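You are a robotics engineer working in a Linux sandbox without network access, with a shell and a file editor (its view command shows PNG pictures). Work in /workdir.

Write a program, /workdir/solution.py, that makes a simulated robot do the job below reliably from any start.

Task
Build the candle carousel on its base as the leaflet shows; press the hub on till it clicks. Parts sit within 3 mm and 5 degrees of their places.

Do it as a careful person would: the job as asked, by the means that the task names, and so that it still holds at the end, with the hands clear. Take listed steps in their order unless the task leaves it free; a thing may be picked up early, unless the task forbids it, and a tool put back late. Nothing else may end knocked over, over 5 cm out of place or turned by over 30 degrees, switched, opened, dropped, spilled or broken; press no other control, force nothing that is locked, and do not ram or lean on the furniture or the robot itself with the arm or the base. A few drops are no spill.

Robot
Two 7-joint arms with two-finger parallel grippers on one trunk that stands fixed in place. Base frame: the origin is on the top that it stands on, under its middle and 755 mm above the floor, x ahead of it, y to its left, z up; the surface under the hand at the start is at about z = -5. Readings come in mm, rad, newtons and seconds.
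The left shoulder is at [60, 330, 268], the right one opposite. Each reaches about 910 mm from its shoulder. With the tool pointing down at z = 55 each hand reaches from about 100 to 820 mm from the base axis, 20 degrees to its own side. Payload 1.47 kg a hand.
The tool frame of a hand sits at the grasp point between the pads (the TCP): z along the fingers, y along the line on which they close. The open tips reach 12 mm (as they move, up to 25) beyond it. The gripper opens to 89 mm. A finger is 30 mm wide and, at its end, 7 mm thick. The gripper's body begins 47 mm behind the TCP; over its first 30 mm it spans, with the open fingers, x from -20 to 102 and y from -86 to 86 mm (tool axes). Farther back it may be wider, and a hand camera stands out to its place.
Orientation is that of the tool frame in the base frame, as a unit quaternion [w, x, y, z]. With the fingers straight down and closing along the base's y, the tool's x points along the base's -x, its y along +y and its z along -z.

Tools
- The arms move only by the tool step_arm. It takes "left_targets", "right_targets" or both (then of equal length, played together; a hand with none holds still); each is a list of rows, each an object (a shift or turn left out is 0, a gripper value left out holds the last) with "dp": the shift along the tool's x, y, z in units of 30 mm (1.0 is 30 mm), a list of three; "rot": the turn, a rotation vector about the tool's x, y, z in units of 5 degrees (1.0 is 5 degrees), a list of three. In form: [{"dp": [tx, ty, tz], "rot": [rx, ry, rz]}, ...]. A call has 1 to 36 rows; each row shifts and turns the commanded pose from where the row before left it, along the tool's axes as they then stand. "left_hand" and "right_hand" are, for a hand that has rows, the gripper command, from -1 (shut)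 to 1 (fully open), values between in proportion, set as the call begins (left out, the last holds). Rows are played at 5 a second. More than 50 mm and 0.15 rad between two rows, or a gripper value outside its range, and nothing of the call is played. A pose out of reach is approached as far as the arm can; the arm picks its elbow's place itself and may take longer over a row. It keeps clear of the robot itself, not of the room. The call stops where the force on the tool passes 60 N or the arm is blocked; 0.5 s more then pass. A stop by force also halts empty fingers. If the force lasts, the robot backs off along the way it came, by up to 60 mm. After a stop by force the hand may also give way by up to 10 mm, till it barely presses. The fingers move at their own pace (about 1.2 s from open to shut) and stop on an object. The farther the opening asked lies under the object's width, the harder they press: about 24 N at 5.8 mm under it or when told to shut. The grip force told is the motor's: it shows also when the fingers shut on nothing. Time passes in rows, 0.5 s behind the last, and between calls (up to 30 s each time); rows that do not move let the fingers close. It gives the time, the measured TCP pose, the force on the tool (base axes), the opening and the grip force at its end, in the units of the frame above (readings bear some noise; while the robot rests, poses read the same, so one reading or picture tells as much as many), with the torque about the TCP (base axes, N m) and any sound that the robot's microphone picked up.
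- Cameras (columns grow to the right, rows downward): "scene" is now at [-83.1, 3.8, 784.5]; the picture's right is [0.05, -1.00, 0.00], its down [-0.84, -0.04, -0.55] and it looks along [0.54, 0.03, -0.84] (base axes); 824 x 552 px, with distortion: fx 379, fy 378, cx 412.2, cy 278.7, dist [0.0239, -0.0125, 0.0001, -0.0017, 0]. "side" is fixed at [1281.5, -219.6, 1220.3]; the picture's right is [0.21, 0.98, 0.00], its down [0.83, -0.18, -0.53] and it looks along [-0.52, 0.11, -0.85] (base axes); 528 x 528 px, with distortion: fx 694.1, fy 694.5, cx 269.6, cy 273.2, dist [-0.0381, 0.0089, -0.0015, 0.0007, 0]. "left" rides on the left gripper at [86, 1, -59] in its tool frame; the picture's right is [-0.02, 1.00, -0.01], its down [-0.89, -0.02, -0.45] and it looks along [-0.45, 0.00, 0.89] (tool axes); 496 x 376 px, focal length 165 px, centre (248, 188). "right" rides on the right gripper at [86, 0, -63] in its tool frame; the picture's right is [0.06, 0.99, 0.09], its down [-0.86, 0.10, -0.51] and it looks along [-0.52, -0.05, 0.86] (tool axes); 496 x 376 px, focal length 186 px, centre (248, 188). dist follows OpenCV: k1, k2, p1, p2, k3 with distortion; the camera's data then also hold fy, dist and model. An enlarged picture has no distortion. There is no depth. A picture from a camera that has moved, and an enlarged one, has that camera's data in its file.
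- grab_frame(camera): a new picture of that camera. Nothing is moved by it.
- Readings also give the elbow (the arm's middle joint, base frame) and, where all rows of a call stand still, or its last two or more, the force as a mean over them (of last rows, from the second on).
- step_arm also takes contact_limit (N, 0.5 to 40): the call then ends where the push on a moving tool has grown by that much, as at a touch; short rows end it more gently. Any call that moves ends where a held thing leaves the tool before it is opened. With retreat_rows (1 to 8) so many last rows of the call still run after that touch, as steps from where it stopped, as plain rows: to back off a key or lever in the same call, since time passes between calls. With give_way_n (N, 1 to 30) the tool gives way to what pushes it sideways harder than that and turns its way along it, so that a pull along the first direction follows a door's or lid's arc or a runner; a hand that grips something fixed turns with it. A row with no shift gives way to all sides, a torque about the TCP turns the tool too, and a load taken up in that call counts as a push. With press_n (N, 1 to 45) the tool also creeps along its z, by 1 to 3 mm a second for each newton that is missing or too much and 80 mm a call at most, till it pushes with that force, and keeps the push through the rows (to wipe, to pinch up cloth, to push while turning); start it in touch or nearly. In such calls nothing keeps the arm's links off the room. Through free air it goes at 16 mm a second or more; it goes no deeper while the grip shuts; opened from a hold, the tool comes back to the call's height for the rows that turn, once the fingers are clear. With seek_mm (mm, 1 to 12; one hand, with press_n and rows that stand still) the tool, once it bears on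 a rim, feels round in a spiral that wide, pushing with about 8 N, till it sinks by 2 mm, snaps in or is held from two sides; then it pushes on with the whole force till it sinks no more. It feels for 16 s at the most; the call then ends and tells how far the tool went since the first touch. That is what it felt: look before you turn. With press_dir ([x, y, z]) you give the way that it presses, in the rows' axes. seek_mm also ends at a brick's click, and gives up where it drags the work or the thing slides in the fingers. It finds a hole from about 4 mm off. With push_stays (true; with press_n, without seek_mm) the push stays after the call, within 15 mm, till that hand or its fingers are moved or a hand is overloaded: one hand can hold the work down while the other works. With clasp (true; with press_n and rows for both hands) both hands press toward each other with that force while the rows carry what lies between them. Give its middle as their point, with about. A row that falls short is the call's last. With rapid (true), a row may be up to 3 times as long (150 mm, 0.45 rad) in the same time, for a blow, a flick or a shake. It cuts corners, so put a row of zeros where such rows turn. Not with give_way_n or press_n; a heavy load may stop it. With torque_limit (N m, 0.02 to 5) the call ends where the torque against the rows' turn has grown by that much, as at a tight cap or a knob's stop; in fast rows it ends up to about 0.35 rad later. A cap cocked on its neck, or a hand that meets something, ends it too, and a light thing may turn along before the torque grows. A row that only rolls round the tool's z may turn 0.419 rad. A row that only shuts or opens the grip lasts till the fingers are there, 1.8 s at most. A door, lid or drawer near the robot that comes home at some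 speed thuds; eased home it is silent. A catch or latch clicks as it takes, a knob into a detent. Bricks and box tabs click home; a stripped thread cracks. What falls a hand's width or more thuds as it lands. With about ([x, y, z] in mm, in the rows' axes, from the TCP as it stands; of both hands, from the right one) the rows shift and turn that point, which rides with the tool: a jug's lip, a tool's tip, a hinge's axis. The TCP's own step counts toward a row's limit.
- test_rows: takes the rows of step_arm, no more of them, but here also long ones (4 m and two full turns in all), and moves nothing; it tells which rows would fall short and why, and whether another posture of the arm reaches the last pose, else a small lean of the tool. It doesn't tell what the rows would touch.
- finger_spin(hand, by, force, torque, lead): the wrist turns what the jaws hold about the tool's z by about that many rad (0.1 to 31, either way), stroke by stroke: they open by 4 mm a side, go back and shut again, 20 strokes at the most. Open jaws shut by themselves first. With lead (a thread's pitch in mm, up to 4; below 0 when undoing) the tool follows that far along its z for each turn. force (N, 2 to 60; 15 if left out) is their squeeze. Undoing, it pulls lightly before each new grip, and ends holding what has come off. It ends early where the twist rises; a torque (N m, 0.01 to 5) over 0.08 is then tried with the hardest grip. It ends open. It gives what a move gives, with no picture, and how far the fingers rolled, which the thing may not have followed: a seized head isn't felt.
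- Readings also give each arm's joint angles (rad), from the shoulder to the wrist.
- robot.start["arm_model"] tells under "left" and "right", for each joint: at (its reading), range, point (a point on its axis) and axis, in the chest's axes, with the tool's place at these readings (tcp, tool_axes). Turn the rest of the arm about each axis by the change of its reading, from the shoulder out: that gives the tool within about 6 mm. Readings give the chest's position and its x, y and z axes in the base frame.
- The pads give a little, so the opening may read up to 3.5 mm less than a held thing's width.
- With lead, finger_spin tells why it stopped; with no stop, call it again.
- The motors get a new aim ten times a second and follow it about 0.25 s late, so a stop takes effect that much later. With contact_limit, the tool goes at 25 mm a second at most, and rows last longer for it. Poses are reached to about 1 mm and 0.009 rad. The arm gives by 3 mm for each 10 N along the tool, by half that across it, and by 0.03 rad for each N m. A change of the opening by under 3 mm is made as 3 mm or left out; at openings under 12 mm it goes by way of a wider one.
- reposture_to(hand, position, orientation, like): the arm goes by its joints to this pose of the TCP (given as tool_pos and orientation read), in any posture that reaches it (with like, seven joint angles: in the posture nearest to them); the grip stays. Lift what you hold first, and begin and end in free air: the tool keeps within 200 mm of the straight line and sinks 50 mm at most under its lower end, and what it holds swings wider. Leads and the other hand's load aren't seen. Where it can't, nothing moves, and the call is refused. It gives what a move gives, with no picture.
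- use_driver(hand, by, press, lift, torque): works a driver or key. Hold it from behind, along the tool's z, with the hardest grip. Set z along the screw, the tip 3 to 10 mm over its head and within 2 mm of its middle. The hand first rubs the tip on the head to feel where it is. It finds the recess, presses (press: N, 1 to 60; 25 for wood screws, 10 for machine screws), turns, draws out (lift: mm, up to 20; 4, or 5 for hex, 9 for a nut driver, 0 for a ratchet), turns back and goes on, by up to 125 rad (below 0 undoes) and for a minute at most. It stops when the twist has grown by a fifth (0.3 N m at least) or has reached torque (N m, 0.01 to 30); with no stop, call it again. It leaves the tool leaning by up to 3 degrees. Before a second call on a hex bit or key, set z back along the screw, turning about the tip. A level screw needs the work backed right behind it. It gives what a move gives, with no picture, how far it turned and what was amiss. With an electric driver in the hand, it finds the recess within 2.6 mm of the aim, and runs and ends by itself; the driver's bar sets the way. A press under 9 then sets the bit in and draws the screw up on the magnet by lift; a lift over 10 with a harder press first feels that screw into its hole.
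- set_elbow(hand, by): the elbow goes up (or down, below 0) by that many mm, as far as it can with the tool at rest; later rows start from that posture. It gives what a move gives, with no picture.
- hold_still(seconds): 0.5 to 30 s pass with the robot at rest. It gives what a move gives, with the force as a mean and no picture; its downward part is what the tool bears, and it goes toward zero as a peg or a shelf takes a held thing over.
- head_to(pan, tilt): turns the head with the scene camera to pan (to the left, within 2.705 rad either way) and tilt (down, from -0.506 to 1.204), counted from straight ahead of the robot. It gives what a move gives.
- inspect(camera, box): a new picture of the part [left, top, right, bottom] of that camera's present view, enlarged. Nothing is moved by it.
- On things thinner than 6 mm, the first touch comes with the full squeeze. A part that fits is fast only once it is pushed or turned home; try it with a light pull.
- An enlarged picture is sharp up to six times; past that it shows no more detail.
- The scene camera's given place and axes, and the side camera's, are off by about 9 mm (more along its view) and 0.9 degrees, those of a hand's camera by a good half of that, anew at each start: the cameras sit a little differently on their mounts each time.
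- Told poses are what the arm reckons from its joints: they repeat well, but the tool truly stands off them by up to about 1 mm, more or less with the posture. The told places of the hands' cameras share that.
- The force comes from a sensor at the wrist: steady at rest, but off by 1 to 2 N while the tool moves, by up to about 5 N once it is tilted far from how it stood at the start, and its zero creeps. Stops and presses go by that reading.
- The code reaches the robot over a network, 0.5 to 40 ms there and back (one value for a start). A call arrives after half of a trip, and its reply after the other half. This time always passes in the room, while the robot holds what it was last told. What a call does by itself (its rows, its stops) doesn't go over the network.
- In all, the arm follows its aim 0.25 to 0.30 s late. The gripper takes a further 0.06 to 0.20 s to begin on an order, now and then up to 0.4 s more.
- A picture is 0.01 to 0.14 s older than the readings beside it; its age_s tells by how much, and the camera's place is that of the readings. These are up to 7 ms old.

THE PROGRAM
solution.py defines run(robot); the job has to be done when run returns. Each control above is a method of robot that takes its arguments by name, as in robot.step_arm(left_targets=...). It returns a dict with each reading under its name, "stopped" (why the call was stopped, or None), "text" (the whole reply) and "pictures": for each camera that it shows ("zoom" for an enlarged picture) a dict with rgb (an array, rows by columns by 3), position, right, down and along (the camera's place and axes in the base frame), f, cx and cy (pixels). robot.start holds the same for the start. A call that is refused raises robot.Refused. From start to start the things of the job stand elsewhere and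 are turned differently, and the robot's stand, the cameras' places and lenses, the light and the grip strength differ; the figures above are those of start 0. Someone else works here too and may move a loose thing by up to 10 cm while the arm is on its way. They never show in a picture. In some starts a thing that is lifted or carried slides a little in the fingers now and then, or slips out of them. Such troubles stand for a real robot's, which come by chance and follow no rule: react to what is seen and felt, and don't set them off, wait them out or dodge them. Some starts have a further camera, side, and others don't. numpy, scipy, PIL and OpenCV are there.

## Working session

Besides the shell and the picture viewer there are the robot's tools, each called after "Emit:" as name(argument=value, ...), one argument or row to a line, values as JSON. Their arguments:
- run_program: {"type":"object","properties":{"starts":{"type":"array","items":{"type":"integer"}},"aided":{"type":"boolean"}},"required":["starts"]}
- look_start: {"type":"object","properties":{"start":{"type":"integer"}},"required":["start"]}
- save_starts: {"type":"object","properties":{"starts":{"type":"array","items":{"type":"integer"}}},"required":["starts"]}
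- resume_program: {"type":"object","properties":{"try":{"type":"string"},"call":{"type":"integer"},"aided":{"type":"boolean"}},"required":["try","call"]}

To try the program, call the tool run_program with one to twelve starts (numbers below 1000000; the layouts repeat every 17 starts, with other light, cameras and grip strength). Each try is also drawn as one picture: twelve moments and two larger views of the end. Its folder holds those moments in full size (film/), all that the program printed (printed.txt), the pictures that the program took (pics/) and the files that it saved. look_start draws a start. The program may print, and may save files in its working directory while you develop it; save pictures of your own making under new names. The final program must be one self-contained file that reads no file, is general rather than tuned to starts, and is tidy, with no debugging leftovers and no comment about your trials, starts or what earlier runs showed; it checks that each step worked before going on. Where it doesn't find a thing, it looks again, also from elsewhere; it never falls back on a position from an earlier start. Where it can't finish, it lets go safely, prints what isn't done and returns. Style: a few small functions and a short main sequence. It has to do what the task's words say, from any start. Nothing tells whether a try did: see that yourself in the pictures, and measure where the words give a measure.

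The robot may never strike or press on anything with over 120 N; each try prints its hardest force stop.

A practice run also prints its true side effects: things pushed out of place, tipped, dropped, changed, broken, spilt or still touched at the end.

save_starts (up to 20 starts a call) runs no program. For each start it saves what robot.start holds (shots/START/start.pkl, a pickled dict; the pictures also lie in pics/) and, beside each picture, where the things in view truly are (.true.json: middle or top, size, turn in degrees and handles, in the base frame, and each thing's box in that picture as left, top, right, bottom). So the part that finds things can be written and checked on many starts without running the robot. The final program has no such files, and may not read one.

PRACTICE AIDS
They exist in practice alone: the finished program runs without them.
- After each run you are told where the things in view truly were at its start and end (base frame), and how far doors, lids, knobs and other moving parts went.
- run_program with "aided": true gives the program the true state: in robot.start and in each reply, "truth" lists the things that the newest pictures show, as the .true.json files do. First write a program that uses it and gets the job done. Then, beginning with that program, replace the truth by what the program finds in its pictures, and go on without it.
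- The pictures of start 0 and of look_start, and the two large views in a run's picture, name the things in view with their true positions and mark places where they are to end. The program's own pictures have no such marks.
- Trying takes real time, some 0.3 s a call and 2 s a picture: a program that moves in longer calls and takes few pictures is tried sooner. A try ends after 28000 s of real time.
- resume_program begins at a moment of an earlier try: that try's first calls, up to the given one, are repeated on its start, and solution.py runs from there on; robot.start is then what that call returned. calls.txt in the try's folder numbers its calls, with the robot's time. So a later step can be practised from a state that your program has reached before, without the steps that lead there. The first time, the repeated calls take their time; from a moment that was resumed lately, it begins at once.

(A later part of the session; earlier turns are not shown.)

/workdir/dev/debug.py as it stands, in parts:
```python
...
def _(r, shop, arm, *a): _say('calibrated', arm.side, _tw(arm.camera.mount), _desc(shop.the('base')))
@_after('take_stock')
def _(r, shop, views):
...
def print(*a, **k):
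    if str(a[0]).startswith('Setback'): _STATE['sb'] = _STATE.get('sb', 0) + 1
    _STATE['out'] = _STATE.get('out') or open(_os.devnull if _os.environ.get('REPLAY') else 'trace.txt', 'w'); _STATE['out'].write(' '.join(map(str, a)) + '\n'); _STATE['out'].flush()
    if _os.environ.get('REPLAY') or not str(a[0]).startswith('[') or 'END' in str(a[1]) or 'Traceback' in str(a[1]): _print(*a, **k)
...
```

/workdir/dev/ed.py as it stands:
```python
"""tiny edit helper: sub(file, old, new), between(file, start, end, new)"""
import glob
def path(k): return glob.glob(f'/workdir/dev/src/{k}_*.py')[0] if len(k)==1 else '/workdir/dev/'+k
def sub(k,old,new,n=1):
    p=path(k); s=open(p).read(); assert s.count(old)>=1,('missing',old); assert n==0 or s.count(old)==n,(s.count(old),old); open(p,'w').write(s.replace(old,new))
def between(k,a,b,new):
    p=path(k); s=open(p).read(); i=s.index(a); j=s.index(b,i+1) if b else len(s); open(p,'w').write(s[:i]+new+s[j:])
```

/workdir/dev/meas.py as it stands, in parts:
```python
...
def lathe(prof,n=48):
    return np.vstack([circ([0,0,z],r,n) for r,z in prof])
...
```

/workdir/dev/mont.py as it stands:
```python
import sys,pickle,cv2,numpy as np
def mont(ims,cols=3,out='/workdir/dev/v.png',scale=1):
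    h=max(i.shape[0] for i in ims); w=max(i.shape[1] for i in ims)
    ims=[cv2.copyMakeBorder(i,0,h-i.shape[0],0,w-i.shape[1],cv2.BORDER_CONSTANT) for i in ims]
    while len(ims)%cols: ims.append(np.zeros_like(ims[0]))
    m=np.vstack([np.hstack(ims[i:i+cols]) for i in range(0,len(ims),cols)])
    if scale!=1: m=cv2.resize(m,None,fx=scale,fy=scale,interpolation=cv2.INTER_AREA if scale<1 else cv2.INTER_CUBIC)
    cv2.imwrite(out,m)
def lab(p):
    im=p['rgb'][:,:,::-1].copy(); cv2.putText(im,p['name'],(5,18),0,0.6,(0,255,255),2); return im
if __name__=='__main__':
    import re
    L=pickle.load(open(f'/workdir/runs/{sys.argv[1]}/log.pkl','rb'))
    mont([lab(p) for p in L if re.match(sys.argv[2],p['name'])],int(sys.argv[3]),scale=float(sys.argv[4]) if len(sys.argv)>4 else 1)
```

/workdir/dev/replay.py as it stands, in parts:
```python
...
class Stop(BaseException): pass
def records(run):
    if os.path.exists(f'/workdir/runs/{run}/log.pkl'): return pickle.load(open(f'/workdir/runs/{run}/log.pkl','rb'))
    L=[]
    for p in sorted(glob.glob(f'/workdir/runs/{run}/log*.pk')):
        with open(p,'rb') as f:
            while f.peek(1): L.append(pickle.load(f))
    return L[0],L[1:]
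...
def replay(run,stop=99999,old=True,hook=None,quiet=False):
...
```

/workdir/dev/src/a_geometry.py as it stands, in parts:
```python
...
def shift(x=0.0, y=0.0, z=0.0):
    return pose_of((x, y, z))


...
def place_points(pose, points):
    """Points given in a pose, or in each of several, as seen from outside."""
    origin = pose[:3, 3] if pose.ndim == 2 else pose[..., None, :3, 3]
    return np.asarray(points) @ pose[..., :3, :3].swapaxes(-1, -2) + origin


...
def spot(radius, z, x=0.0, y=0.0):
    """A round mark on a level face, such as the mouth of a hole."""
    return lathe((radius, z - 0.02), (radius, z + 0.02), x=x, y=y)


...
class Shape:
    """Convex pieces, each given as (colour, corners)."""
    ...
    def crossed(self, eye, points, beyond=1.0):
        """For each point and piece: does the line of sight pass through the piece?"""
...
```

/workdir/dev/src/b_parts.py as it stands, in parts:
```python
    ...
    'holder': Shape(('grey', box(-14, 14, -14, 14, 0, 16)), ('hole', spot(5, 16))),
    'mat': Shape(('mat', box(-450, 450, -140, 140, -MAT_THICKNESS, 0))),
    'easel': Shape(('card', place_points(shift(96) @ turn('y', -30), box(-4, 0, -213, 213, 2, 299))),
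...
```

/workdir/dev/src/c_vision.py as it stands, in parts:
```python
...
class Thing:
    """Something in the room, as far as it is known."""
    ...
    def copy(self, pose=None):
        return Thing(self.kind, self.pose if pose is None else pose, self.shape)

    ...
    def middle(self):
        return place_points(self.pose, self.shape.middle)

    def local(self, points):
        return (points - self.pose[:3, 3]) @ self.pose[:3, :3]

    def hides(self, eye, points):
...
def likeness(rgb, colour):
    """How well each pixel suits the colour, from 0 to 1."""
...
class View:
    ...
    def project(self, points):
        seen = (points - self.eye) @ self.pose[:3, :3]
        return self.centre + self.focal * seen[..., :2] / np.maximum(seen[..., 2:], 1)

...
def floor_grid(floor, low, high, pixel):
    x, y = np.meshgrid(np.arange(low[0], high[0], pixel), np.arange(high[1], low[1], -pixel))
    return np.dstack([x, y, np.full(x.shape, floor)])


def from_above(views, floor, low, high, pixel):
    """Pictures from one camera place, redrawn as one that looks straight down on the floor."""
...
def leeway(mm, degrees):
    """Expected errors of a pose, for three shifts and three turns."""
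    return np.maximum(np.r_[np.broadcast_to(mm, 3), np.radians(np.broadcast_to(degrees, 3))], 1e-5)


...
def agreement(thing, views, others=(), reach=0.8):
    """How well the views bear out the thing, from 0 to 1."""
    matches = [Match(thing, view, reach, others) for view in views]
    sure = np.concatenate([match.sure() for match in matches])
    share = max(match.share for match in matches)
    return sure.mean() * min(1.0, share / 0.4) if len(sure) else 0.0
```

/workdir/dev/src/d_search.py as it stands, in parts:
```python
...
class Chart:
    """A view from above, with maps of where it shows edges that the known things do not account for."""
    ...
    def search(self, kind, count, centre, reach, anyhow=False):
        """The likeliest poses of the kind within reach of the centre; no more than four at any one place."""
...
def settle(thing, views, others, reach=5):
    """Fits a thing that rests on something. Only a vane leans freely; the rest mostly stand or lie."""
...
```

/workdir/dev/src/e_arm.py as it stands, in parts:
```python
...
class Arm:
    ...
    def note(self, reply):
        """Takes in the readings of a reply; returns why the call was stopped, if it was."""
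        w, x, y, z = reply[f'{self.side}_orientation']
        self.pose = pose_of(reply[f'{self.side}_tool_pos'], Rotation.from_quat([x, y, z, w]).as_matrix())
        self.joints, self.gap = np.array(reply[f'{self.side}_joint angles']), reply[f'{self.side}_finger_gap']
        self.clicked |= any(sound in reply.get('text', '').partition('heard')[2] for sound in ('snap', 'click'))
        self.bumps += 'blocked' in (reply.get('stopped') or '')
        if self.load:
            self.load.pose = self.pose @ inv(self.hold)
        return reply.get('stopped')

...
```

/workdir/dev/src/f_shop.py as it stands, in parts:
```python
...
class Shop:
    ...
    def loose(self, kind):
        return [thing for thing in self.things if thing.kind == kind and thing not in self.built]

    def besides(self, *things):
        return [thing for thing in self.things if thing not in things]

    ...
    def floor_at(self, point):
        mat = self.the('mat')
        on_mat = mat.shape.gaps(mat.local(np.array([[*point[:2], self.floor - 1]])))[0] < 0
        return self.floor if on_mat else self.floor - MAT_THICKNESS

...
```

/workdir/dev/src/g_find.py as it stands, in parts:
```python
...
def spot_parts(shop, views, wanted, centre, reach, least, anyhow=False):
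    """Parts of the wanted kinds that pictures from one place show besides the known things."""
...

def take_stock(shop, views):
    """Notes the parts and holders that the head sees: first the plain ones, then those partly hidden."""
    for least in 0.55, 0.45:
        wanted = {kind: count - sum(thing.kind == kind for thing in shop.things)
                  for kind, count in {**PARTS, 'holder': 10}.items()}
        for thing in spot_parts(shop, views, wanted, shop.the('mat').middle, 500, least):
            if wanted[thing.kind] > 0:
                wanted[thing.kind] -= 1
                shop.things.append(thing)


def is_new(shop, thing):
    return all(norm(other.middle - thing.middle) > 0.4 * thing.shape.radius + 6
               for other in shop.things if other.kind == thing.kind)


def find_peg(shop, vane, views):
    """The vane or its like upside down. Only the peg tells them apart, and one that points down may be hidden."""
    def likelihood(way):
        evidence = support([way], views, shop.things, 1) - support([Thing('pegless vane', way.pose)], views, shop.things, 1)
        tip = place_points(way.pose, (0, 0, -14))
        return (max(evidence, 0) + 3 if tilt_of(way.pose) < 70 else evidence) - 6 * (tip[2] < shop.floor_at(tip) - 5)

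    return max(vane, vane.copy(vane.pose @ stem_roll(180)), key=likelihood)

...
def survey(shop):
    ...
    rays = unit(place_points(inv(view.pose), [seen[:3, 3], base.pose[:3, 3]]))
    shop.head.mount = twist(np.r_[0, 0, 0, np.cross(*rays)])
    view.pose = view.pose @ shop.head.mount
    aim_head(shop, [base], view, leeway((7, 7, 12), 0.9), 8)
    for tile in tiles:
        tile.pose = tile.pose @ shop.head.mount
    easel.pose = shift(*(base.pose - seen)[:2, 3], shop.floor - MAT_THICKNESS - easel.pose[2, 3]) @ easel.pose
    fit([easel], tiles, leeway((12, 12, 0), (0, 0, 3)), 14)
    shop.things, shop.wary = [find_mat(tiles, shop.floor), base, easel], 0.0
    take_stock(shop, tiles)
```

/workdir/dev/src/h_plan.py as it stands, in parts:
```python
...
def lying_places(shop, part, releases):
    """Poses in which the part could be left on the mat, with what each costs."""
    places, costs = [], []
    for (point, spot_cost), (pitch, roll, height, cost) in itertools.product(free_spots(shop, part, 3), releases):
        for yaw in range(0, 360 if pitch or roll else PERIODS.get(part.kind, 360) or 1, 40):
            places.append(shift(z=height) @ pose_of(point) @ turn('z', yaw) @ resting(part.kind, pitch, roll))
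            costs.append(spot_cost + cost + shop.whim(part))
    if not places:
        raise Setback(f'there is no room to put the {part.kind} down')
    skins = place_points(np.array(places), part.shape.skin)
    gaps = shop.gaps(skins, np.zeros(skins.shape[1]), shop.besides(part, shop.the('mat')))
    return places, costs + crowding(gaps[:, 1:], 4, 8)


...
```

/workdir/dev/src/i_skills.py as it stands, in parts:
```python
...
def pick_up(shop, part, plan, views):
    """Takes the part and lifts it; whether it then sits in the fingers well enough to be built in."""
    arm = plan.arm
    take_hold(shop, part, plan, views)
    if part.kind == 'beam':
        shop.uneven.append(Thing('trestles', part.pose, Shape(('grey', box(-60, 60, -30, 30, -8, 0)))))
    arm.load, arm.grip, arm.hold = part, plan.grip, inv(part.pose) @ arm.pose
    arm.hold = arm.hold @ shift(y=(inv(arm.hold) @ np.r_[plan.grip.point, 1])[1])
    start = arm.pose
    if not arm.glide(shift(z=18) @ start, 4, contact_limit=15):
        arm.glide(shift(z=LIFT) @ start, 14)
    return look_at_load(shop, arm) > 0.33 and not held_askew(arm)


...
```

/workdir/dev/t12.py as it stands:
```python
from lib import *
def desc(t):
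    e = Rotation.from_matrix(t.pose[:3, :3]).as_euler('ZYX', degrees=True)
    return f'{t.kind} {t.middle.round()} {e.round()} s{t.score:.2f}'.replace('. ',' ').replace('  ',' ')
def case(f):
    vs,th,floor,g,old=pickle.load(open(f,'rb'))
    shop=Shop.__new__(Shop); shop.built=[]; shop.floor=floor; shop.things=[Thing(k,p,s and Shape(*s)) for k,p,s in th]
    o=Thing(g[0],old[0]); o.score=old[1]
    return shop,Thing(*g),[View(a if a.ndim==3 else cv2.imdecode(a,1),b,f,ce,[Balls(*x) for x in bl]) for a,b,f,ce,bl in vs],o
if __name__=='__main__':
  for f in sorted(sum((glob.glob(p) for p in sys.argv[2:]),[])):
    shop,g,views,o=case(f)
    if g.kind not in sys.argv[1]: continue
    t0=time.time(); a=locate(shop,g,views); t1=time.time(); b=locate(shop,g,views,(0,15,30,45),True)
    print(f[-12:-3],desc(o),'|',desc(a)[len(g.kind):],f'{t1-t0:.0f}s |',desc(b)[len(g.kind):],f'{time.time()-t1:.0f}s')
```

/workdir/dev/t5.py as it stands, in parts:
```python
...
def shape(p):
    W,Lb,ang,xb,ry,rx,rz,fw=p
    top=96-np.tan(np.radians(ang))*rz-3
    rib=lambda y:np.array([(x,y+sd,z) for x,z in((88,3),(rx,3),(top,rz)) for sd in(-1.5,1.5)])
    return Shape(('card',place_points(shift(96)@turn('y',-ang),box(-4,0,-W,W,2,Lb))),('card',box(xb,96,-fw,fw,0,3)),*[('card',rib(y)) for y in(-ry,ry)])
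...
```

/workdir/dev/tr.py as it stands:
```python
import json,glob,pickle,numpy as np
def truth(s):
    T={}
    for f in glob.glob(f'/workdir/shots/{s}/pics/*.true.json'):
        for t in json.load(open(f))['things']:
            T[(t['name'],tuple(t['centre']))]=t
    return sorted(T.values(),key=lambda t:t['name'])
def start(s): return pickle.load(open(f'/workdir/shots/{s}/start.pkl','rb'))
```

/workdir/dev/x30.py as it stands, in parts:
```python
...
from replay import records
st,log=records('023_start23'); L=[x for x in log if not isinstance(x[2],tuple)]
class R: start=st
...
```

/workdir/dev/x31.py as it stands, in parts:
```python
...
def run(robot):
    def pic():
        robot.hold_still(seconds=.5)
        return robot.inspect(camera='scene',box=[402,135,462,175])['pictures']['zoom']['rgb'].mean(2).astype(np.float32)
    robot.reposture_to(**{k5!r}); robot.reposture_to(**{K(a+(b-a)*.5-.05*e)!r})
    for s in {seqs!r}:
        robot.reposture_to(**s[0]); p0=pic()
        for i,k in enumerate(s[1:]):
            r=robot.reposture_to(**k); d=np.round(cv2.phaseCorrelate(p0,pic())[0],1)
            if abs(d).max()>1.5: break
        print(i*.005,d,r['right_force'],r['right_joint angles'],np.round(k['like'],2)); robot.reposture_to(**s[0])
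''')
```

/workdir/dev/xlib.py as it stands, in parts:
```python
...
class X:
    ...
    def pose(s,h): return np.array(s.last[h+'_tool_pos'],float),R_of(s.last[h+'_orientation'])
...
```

```bash
cd /workdir/runs && ls 025_start23/film 026_start23/film; tail -4 025_start23/calls.txt
```

```text
025_start23/film:
00_826s.png
01_826s.png
02_826s.png
03_826s.png
04_826s.png
05_826s.png
06_832s.png
07_832s.png
08_832s.png
09_832s.png
10_832s.png
11_832s.png

026_start23/film:
00_826s.png
01_826s.png
02_826s.png
03_872s.png
04_872s.png
05_872s.png
06_872s.png
07_872s.png
08_872s.png
09_885s.png
10_885s.png
11_885s.png
573 826.3 s hold_still
574 826.3 s inspect
575 828.1 s reposture_to
576 832.4 s reposture_to
```

```bash
cd /workdir/dev && cat > x32.py <<'EOF'
from replay import *
np.set_printoptions(precision=2,suppress=True,linewidth=200)
D=[]
for run in ['023_start23','023_start12','023_start14','023_start16']:
    st,log=records(run); L=[x for x in log if not isinstance(x[2],tuple)]
    for p,c in zip(L,L[1:]):
        if p[0]==c[0]=='reposture_to' and p[1]['hand']==c[1]['hand']:
            h=c[1]['hand']; D.append(np.r_[c[2]['t']-p[2]['t'],np.subtract(c[2][h+'_joint angles'],p[2][h+'_joint angles']),np.linalg.norm(np.subtract(c[2][h+'_tool_pos'],p[2][h+'_tool_pos']))/1000])
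D=np.array(D); m=abs(D[:,1:8]).max(1); o=m.argsort()
for i in o[::max(1,len(o)//45)]: print(round(D[i,0],1),round(m[i],2),abs(D[i,1:8]).argmax()+1,D[i,1:])
EOF
python x32.py
```

```text
0.9 0.08 6 [ 0.03  0.05 -0.03  0.05  0.05 -0.08 -0.07  0.05]
0.9 0.11 6 [-0.01  0.07  0.01  0.05 -0.01 -0.11  0.01  0.05]
1.6 0.12 6 [-0.    0.05  0.    0.07  0.   -0.12 -0.    0.05]
1.7 0.13 6 [-0.    0.01 -0.    0.12  0.   -0.13 -0.    0.05]
0.9 0.14 6 [-0.    0.02  0.    0.12  0.   -0.14  0.    0.05]
1.0 0.14 6 [-0.01  0.04  0.01  0.11 -0.01 -0.14  0.01  0.05]
0.9 0.15 6 [-0.    0.06  0.    0.09 -0.   -0.15  0.    0.05]
1.1 0.18 6 [-0.04  0.11 -0.01  0.14 -0.09 -0.18  0.13  0.11]
1.0 0.2 2 [-0.    0.2   0.01  0.   -0.02 -0.    0.01  0.13]
1.4 0.21 1 [ 0.21  0.04  0.18 -0.1   0.   -0.05  0.02  0.12]
1.0 0.24 1 [-0.24 -0.21  0.    0.22  0.21 -0.05 -0.01  0.12]
1.0 0.26 4 [-0.09 -0.17 -0.04  0.26 -0.01 -0.08  0.01  0.09]
1.9 0.32 4 [-0.03 -0.22  0.    0.32 -0.01  0.06 -0.31  0.09]
1.2 0.35 6 [ 0.28  0.27 -0.31  0.19 -0.03 -0.35  0.3   0.18]
1.2 0.4 4 [ 0.1  -0.35 -0.01  0.4  -0.11  0.3   0.38  0.17]
1.4 0.47 2 [-0.17  0.47 -0.04 -0.46 -0.13 -0.11  0.05  0.21]
1.3 0.51 7 [ 0.43 -0.03 -0.01 -0.05  0.47 -0.11 -0.51  0.24]
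1.3 0.54 7 [ 0.45 -0.27 -0.49 -0.53 -0.22  0.13 -0.54  0.41]
2.1 0.55 4 [-0.    0.15  0.09  0.55  0.02 -0.17 -0.01  0.35]
1.4 0.57 1 [ 0.57  0.08  0.02 -0.07 -0.52  0.24 -0.55  0.11]
2.2 0.59 4 [-0.2   0.2   0.23  0.59  0.   -0.07 -0.12  0.39]
1.6 0.6 4 [-0.24  0.19  0.27  0.6   0.01 -0.08 -0.12  0.39]
1.4 0.62 4 [ 0.37 -0.21 -0.22 -0.62 -0.17  0.05 -0.39  0.4 ]
1.6 0.65 7 [ 0.13  0.52  0.05 -0.53  0.12 -0.01  0.65  0.18]
1.6 0.66 2 [ 0.27 -0.66 -0.27  0.01 -0.49 -0.16  0.39  0.48]
2.4 0.68 1 [ 0.68  0.04 -0.3  -0.1   0.01 -0.05  0.02  0.14]
2.3 0.71 2 [-0.63  0.71  0.01 -0.1   0.66  0.58 -0.22  0.12]
1.6 0.73 7 [ 0.14 -0.07 -0.31 -0.61  0.12  0.1  -0.73  0.34]
2.5 0.78 1 [-0.78  0.04  0.22 -0.05  0.65  0.03  0.13  0.15]
1.6 0.82 4 [ 0.24  0.48  0.01 -0.82 -0.06  0.35 -0.65  0.19]
1.7 0.87 7 [ 0.71 -0.1  -0.02 -0.03 -0.01 -0.43 -0.87  0.41]
2.5 0.91 7 [ 0.03  0.56  0.59  0.08 -0.44  0.13  0.91  0.44]
2.6 0.95 7 [ 0.38  0.21  0.17  0.58 -0.01 -0.12  0.95  0.49]
1.9 1.02 7 [-0.06  0.01  0.   -0.05  0.13 -0.01  1.02  0.03]
2.1 1.16 7 [ 0.25 -0.7  -0.06  0.72 -0.03 -0.04  1.16  0.22]
2.1 1.22 7 [-0.18  0.1  -0.06 -0.59  0.09 -0.16  1.22  0.3 ]
2.2 1.27 7 [-0.19  0.1   0.06 -0.62  0.13 -0.12  1.27  0.3 ]
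2.2 1.32 5 [ 0.78  0.05  0.01  0.04 -1.32 -0.3  -1.    0.19]
2.3 1.36 7 [ 0.52  0.01  0.03 -0.31 -0.1   0.18 -1.36  0.25]
2.4 1.54 7 [ 0.23  0.06  0.05 -0.23  0.04  0.2  -1.54  0.17]
2.6 1.61 7 [-0.19 -0.07 -0.01  0.2   0.47 -0.27  1.61  0.08]
2.6 1.68 7 [-0.4   0.22  0.27 -0.43 -0.05  0.26 -1.68  0.11]
2.7 1.71 7 [ 0.18 -0.05  0.01  0.17 -0.37 -0.2  -1.71  0.08]
2.8 1.8 7 [ 0.06 -0.06  0.04  0.23 -0.26 -0.19 -1.8   0.07]
2.9 1.92 7 [ 0.26 -0.01 -0.03 -0.11 -0.04  0.22  1.92  0.12]
3.1 2.13 7 [-0.46 -0.31 -0.03  0.52  0.52 -0.1   2.13  0.11]
3.5 2.54 7 [ 0.67 -0.3  -0.    0.4  -0.29 -0.17  2.54  0.32]
```

```bash
cd /workdir/dev && for r in ../runs/02[23]_start*; do echo -n "$r "; grep stock $r/trace.txt | tail -1 | grep -o "hold[0-9.]*" | sed 's/hold0//' | tr '\n' ' '; echo; done; python - <<'EOF'
import cv2
im=cv2.imread('../runs/023_start23/d0059_stock.jpg'); print(im.shape)
cv2.imwrite('v.png',im[180:760,280:1260])
EOF
```

```text
../runs/022_start10 .51 .49 .46 .45 
../runs/022_start11 .60 .53 
../runs/022_start4 .53 .51 
../runs/022_start6 .48 .47 .47 .46 
../runs/022_start7 
../runs/022_start8 .50 
../runs/023_start12 .54 .51 .50 .49 .48 .47 
../runs/023_start13 .59 .46 
../runs/023_start14 .60 .55 .53 .47 .46 
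../runs/023_start16 .53 .45 
../runs/023_start19 .56 .55 .45 
../runs/023_start20 .53 .52 .49 
../runs/023_start23 .53 .49 .47 
../runs/023_start25 .55 .48 .45 
(950, 1550, 3)
```

View /workdir/dev/v.png

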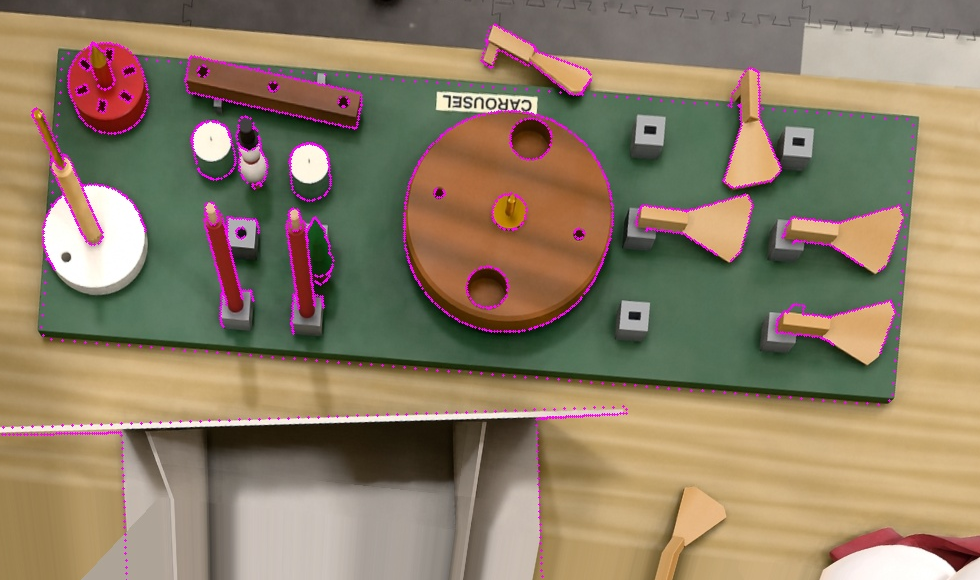

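```bash
cd /workdir/dev && mkdir -p stock && cat > x33.py <<'EOF'
from replay import *
run=sys.argv[1]
def hook(G):
    f=G['take_stock']; n=[0]
    def ts(shop,views):
        n[0]+=1
        if n[0]==2:
            pickle.dump((G['_views'](views),G['_things'](shop),shop.floor,('base',np.eye(4)),(np.eye(4),0)),open(f'/workdir/dev/stock/{run}.pk','wb')); raise Stop('ok')
        f(shop,views)
    G['take_stock']=ts
replay(run,999,True,hook,True)
EOF
export OMP_NUM_THREADS=1 OPENBLAS_NUM_THREADS=1; time (ls ../runs | grep '^02[23]_' | xargs -P2 -n1 python x33.py | sort | uniq -c)
```

```text
      8 STOP okTraceback (most recent call last):
  File "/workdir/dev/x33.py", line 11, in <module>
    replay(run,999,True,hook,True)
    ~~~~~~^^^^^^^^^^^^^^^^^^^^^^^^
  File "/workdir/dev/replay.py", line 38, in replay
    try: G['_run'](G['_Spy'](Fake(run,stop)))
         ~~~~~~~~~^^^^^^^^^^^^^^^^^^^^^^^^^^^
  File "solution", line 1796, in run
  File "solution", line 1188, in survey
  File "/workdir/dev/x33.py", line 8, in ts
    pickle.dump((G['_views'](views),G['_things'](shop),shop.floor,('base',np.eye(4)),(np.eye(4),0)),open(f'/workdir/dev/stock/{run}.pk','wb')); raise Stop('ok')
                 ~^^^^^^^^^^
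KeyError: '_views'
Traceback (most recent call last):
  File "/workdir/dev/x33.py", line 11, in <module>
    replay(run,999,True,hook,True)
    ~~~~~~^^^^^^^^^^^^^^^^^^^^^^^^
  File "/workdir/dev/replay.py", line 38, in replay
    try: G['_run'](G['_Spy'](Fake(run,stop)))
         ~~~~~~~~~^^^^^^^^^^^^^^^^^^^^^^^^^^^
  File "solution", line 1796, in run
  File "solution", line 1188, in survey
  File "/workdir/dev/x33.py", line 8, in ts
    pickle.dump((G['_views'](views),G['_things'](shop),shop.floor,('base',np.eye(4)),(np.eye(4),0)),open(f'/workdir/dev/stock/{run}.pk','wb')); raise Stop('ok')
                 ~^^^^^^^^^^
KeyError: '_views'
Traceback (most recent call last):
  File "/workdir/dev/x33.py", line 11, in <module>
    replay(run,999,True,hook,True)
    ~~~~~~^^^^^^^^^^^^^^^^^^^^^^^^
  File "/workdir/dev/replay.py", line 38, in replay
    try: G['_run'](G['_Spy'](Fake(run,stop)))
         ~~~~~~~~~^^^^^^^^^^^^^^^^^^^^^^^^^^^
  File "solution", line 1796, in run
  File "solution", line 1188, in survey
  File "/workdir/dev/x33.py", line 8, in ts
    pickle.dump((G['_views'](views),G['_things'](shop),shop.floor,('base',np.eye(4)),(np.eye(4),0)),open(f'/workdir/dev/stock/{run}.pk','wb')); raise Stop('ok')
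                 ~^^^^^^^^^^
KeyError: '_views'
Traceback (most recent call last):
  File "/workdir/dev/x33.py", line 11, in <module>
    replay(run,999,True,hook,True)
    ~~~~~~^^^^^^^^^^^^^^^^^^^^^^^^
  File "/workdir/dev/replay.py", line 38, in replay
    try: G['_run'](G['_Spy'](Fake(run,stop)))
         ~~~~~~~~~^^^^^^^^^^^^^^^^^^^^^^^^^^^
  File "solution", line 1796, in run
  File "solution", line 1188, in survey
  File "/workdir/dev/x33.py", line 8, in ts
    pickle.dump((G['_views'](views),G['_things'](shop),shop.floor,('base',np.eye(4)),(np.eye(4),0)),open(f'/workdir/dev/stock/{run}.pk','wb')); raise Stop('ok')
                 ~^^^^^^^^^^
KeyError: '_views'
Traceback (most recent call last):
  File "/workdir/dev/x33.py", line 11, in <module>
    replay(run,999,True,hook,True)
    ~~~~~~^^^^^^^^^^^^^^^^^^^^^^^^
  File "/workdir/dev/replay.py", line 38, in replay
    try: G['_run'](G['_Spy'](Fake(run,stop)))
         ~~~~~~~~~^^^^^^^^^^^^^^^^^^^^^^^^^^^
  File "solution", line 1796, in run
  File "solution", line 1188, in survey
  File "/workdir/dev/x33.py", line 8, in ts
    pickle.dump((G['_views'](views),G['_things'](shop),shop.floor,('base',np.eye(4)),(np.eye(4),0)),open(f'/workdir/dev/stock/{run}.pk','wb')); raise Stop('ok')
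                 ~^^^^^^^^^^
KeyError: '_views'
Traceback (most recent call last):
  File "/workdir/dev/x33.py", line 11, in <module>
    replay(run,999,True,hook,True)
    ~~~~~~^^^^^^^^^^^^^^^^^^^^^^^^
  File "/workdir/dev/replay.py", line 38, in replay
    try: G['_run'](G['_Spy'](Fake(run,stop)))
         ~~~~~~~~~^^^^^^^^^^^^^^^^^^^^^^^^^^^
  File "solution", line 1796, in run
  File "solution", line 1188, in survey
  File "/workdir/dev/x33.py", line 8, in ts
    pickle.dump((G['_views'](views),G['_things'](shop),shop.floor,('base',np.eye(4)),(np.eye(4),0)),open(f'/workdir/dev/stock/{run}.pk','wb')); raise Stop('ok')
                 ~^^^^^^^^^^
KeyError: '_views'

real	3m48.226s
user	7m18.168s
sys	0m10.180s
```

```bash
cd /workdir/dev && rm -f stock/022*; cat > t13.py <<'EOF'
from t12 import *
import lib
SHAPES['holder']=Shape(('grey', box(-13.5, 13.5, -13.5, 13.5, 0, 16)), ('card', box(-13.5,13.5,-13.5,13.5,15.98,16.02)), ('hole', spot(4.8, 16)))
ims=[]
for f in sorted(glob.glob('stock/*.pk')):
    shop,_,views,_=case(f); t=time.time(); take_stock(shop,views)
    print(f,round(time.time()-t),sum(t.kind in PARTS for t in shop.things),[round(t.score,2).item() for t in shop.things if t.kind=='holder'])
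    m=shop.the('mat').middle; v=from_above(views,shop.floor,m[:2]-(200,520),m[:2]+(230,520),1.3); im=v.rgb[:,:,::-1].copy()
    for t in shop.things[3:]:
        if t.kind=='holder': cv2.circle(im,v.project(t.middle).round().astype(int).tolist(),14,(255,0,255),2)
    ims.append(cv2.resize(np.rot90(im),(800,330)))
cv2.imwrite('v.png',np.hstack([np.vstack(ims[:4]),np.vstack(ims[4:])]))
EOF
python t13.py
```

```text
stock/023_start12.pk 22 15 [0.48, 0.47]
stock/023_start13.pk 18 15 []
stock/023_start14.pk 22 13 [0.52, 0.5, 0.48, 0.45, 0.45]
stock/023_start16.pk 19 15 []
stock/023_start19.pk 17 15 [0.46]
stock/023_start20.pk 18 15 [0.55, 0.53, 0.51]
stock/023_start23.pk 22 14 [0.5, 0.47, 0.46]
stock/023_start25.pk 21 14 [0.51]
```

View /workdir/dev/v.png

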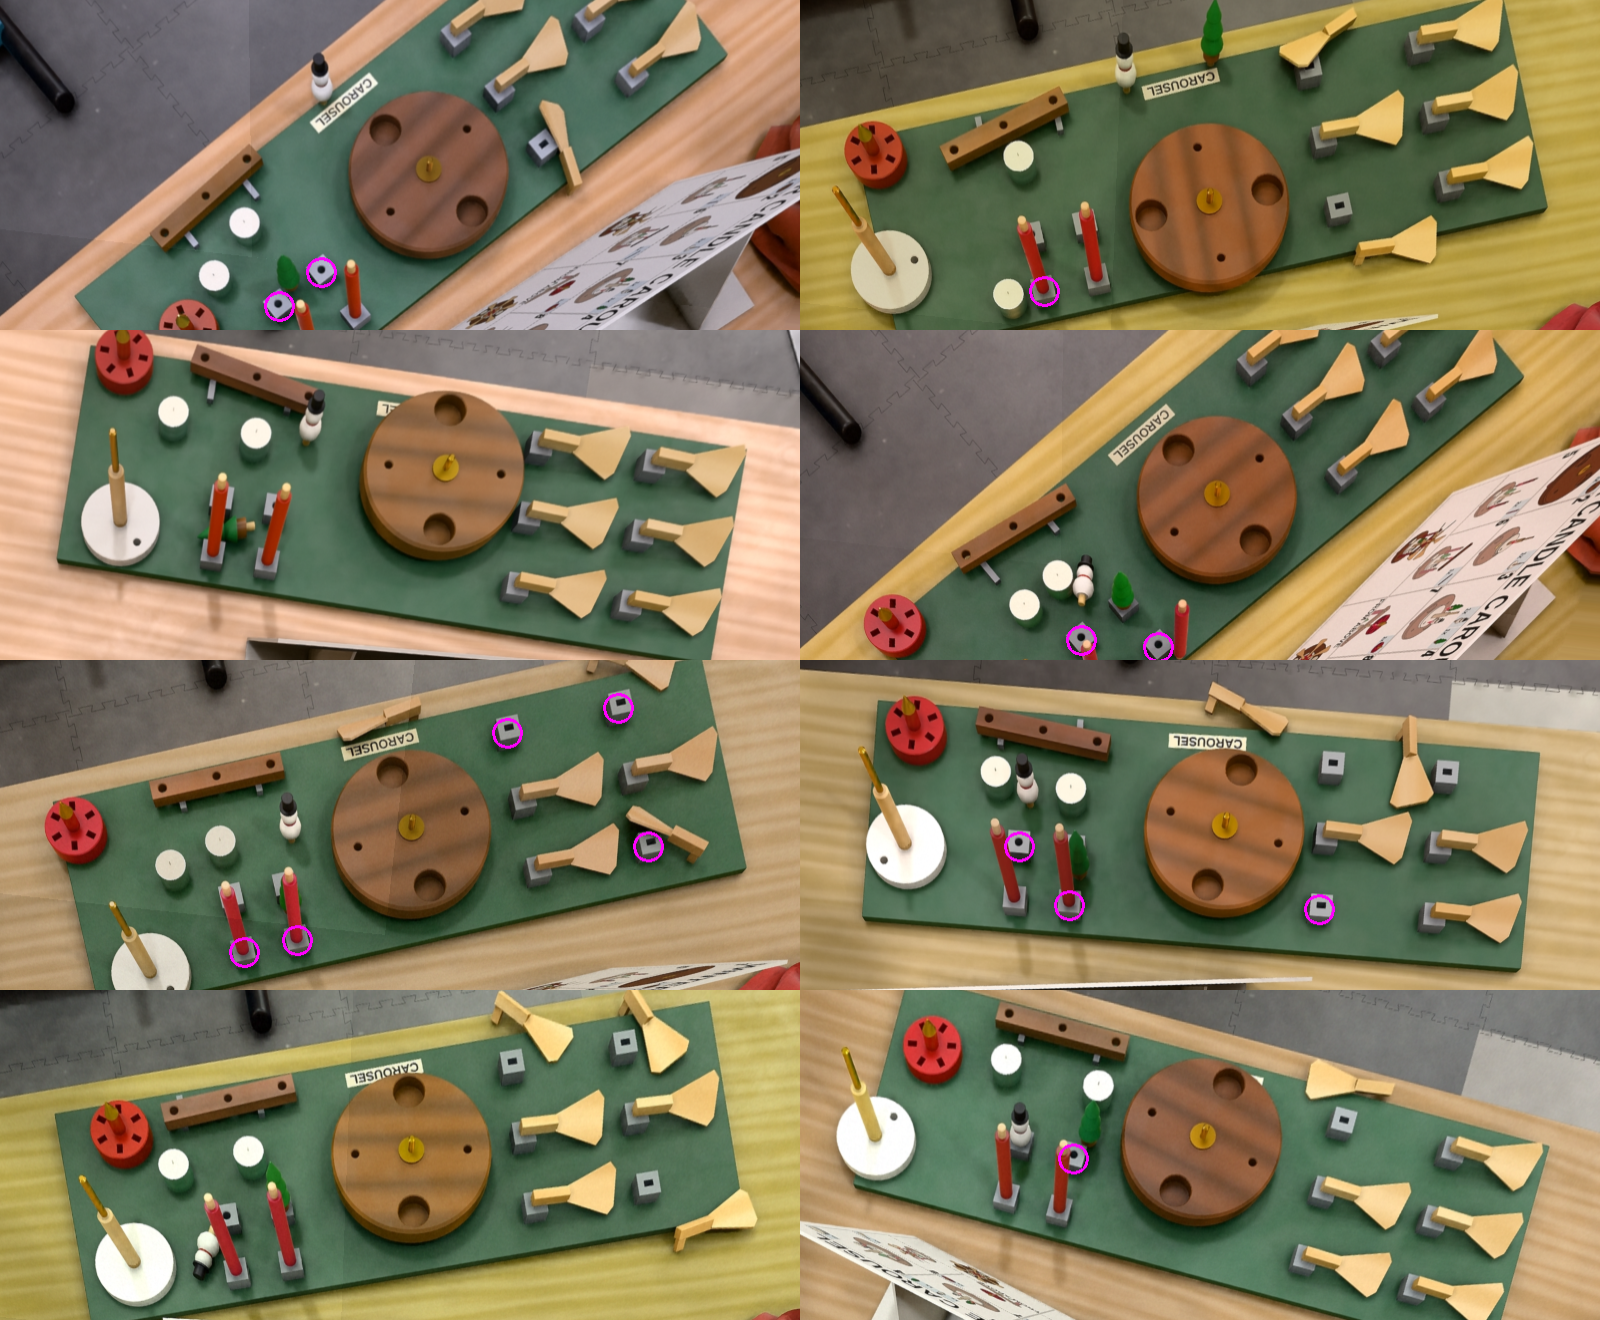

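```bash
cd /workdir/dev && cat > t14.py <<'EOF'
from t12 import *
for f,near in (('../runs/023_start23/case0589.pk',(440,-262)),('../runs/023_start23/case0485.pk',(610,-410)),('../runs/023_start23/case0137.pk',(520,125))):
    if not os.path.exists(f): f=sorted(glob.glob('../runs/023_start23/case01[34]*.pk'))[0]
    shop,g,views,o=case(f); shop.things.append(o); oth=[t for t in shop.things if t.kind!='holder']
    c=np.r_[near,0.]; ch=Chart([views[0]],shop.floor,c[:2]-220,c[:2]+220); hs=[h for h in ch.search('holder',10,c,40) if norm(h.middle[:2]-c[:2])<30]
    h=max(hs,key=lambda t:settle(t,views,oth,8)); print(desc(h)); R=[]
    for a,b,z in itertools.product((11,12,13,14),(11,12,13,14),(13,15,17,19)):
        t=Thing('holder',shift(z=shop.floor-h.pose[2,3])@h.pose,Shape(('grey',box(-a,a,-b,b,0,z)),('card',box(-a,a,-b,b,z-.02,z+.02))))
        fit([t],views,leeway((2,2,.5),(0,0,3)),3,oth); R.append((round(agreement(t,views,oth),2).item(),a,b,z))
    print(sorted(R)[::-1][:5])
EOF
sed -i '1s/.*/from t12 import *\nimport os/' t14.py; python t14.py
```

```text
holder [ 444 -259  16.] [-4 0 -0.] s0.46
[(0.5, 14, 14, 15), (0.46, 13, 14, 15), (0.44, 12, 14, 15), (0.44, 11, 14, 15), (0.41, 14, 13, 15)]
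holder [ 612 -418  15.] [-5 -0 -0.] s0.53
[(0.66, 14, 14, 15), (0.65, 14, 14, 19), (0.65, 14, 14, 17), (0.53, 14, 14, 13), (0.53, 13, 14, 19)]
holder [524 126 15.] [-5 0 0.] s0.62
[(0.66, 14, 14, 17), (0.66, 14, 14, 15), (0.61, 14, 14, 13), (0.58, 14, 13, 17), (0.56, 14, 13, 15)]
```

```bash
cd /workdir/dev && python - <<'EOF'
from ed import *
sub('b',"""    'mat': Shape(""","""    'bump': Shape(('grey', box(-8, 8, -8, 8, -16, 0))),
    'mat': Shape(""")
between('g','def take_stock','def is_new','''def take_stock(shop, views):
    """Notes the parts that the head sees: first the plain ones, then those partly hidden."""
    for least in 0.55, 0.45:
        wanted = {kind: count - sum(thing.kind == kind for thing in shop.things) for kind, count in PARTS.items()}
        for thing in spot_parts(shop, views, wanted, shop.the('mat').middle, 500, least):
            if wanted[thing.kind] > 0:
                wanted[thing.kind] -= 1
                shop.things.append(thing)


def find_bumps(shop, views):
    """Where nothing should be put down: the grey holders on the mat, and the trestles under the beam."""
    level = shop.floor + 16
    rgb = from_above(views, level, *TABLE, 3.0).rgb
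    grey = cv2.erode((likeness(rgb, 'grey') - likeness(rgb, 'mat') > 0.5).astype(np.uint8), np.ones((2, 2)))
    points = floor_grid(level, *TABLE, 3.0)[grey > 0]
    points = points[~np.any([thing.hides(views[0].eye, points - (0, 0, 16) + (points - views[0].eye) * (0.02, 0.02, 0))
                             for thing in shop.things if thing.kind != 'mat'], 0)]
    points = np.vstack([points, *(place_points(beam.pose, box(-45, 45, -10, 10, 0, 0)) for beam in shop.loose('beam'))])
    points = points[np.unique((points / 12).round(), axis=0, return_index=True)[1]]
    return [Thing('bump', shift(x, y, level)) for x, y, _ in points if shop.floor_at((x, y)) == shop.floor]


''')
EOF
grep -n "def between" -A8 ed.py; cat > t13.py <<'EOF'
from t12 import *
ims=[]
for f in sorted(glob.glob('stock/*.pk')):
    shop,_,views,_=case(f); take_stock(shop,views); t=time.time(); B=find_bumps(shop,views)
    print(f,round(time.time()-t,1),sum(t.kind in PARTS for t in shop.things),len(B))
    m=shop.the('mat').middle; v=from_above(views,shop.floor,m[:2]-(200,520),m[:2]+(230,520),1.7); im=v.rgb[:,:,::-1].copy()
    for t in B: cv2.circle(im,v.project(t.pose[:3,3]).round().astype(int).tolist(),2,(255,0,255),-1)
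    ims.append(cv2.resize(np.rot90(im),(612,253)))
cv2.imwrite('v.png',np.hstack([np.vstack(ims[:4]),np.vstack(ims[4:])]))
EOF
python t13.py
```

```text
6:def between(k,a,b,new):
7-    p=path(k); s=open(p).read(); i=s.index(a); j=s.index(b,i+1) if b else len(s); open(p,'w').write(s[:i]+new+s[j:])
stock/023_start12.pk 0.3 15 267
stock/023_start13.pk 0.2 15 210
stock/023_start14.pk 0.3 13 254
stock/023_start16.pk 0.2 15 134
stock/023_start19.pk 0.2 15 161
stock/023_start20.pk 0.2 15 132
stock/023_start23.pk 0.3 14 212
stock/023_start25.pk 0.2 15 214
```

View /workdir/dev/v.png

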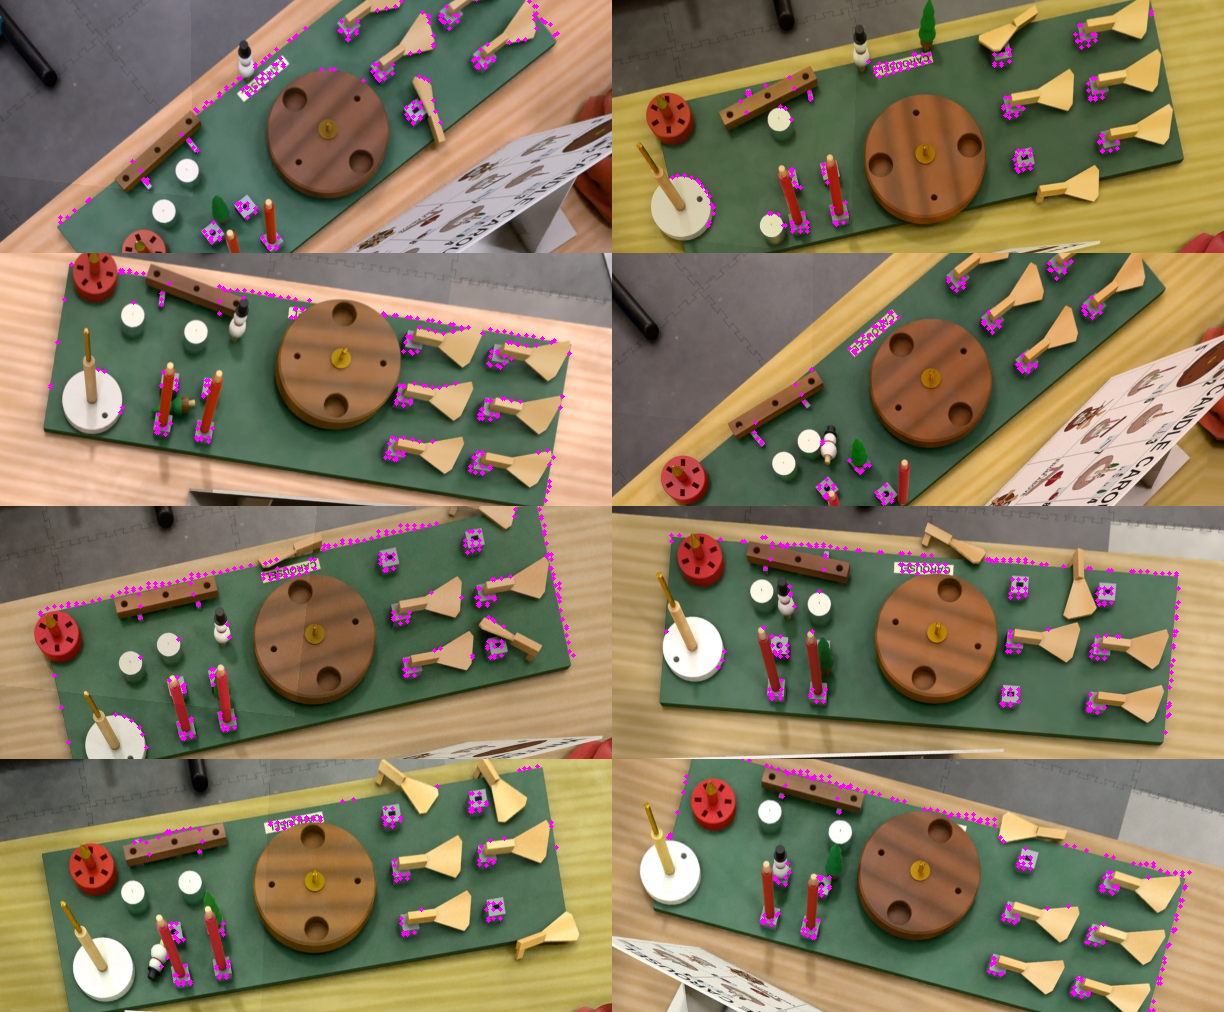

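```bash
cd /workdir/dev && python - <<'EOF'
from ed import *
sub('b',"""    'bump': Shape(('grey', box(-8, 8, -8, 8, -16, 0))),
""","""    'bump': Shape(('grey', lathe((20, 0), (20, 16)))),
    'trestles': Shape(('grey', box(-55, 55, -25, 25, -8, 0))),
""")
between('g','def find_bumps','def is_new','''def find_bumps(shop, views):
    """Where nothing should be put down: the grey holders on the mat, and the trestles under the beam."""
    mat, level = shop.the('mat'), shop.floor + 12
    rgb, ground = from_above(views, level, *TABLE, 3.0).rgb, floor_grid(level, *TABLE, 3.0)
    grey = likeness(rgb, 'grey') - likeness(rgb, 'mat') > 0.5
    grey &= (abs(mat.local(ground)) < mat.shape.corners.max(0) - 25)[..., :2].all(2)
    for thing in shop.besides(mat):
        grey[grey] = ~thing.shape.crossed(thing.local(views[0].eye), thing.local(ground[grey]), 1.1).any(1)
    blobs = cv2.morphologyEx(grey.astype(np.uint8), cv2.MORPH_OPEN, np.ones((3, 3)))
    count, labels = cv2.connectedComponents(blobs)
    bumps = [Thing('bump', shift(*ground[labels == label].mean(0)[:2], shop.floor)) for label in range(1, count)]
    return bumps + [Thing('trestles', beam.pose) for beam in shop.loose('beam')]


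''')
sub('g','''base, easel], 0.0
    take_stock(shop, tiles)
''','''base, easel], 0.0
    take_stock(shop, tiles)
    shop.uneven = find_bumps(shop, tiles)
''')
sub('i','''    if part.kind == 'beam':
        shop.uneven.append(Thing('trestles', part.pose, Shape(('grey', box(-60, 60, -30, 30, -8, 0)))))
''','')
sub('h',"shop.besides(part, shop.the('mat')))\n    return places","shop.besides(part, shop.the('mat')) + shop.uneven)\n    return places")
EOF
sed -i 's/.tolist(),2,(255,0,255),-1)/.tolist(),12,(255,0,255),1)/' t13.py; python t13.py
```

```text
stock/023_start12.pk 0.2 15 13
stock/023_start13.pk 0.1 15 15
stock/023_start14.pk 0.2 13 11
stock/023_start16.pk 0.1 15 13
stock/023_start19.pk 0.1 15 11
stock/023_start20.pk 0.1 15 16
stock/023_start23.pk 0.1 14 15
stock/023_start25.pk 0.1 15 12
```

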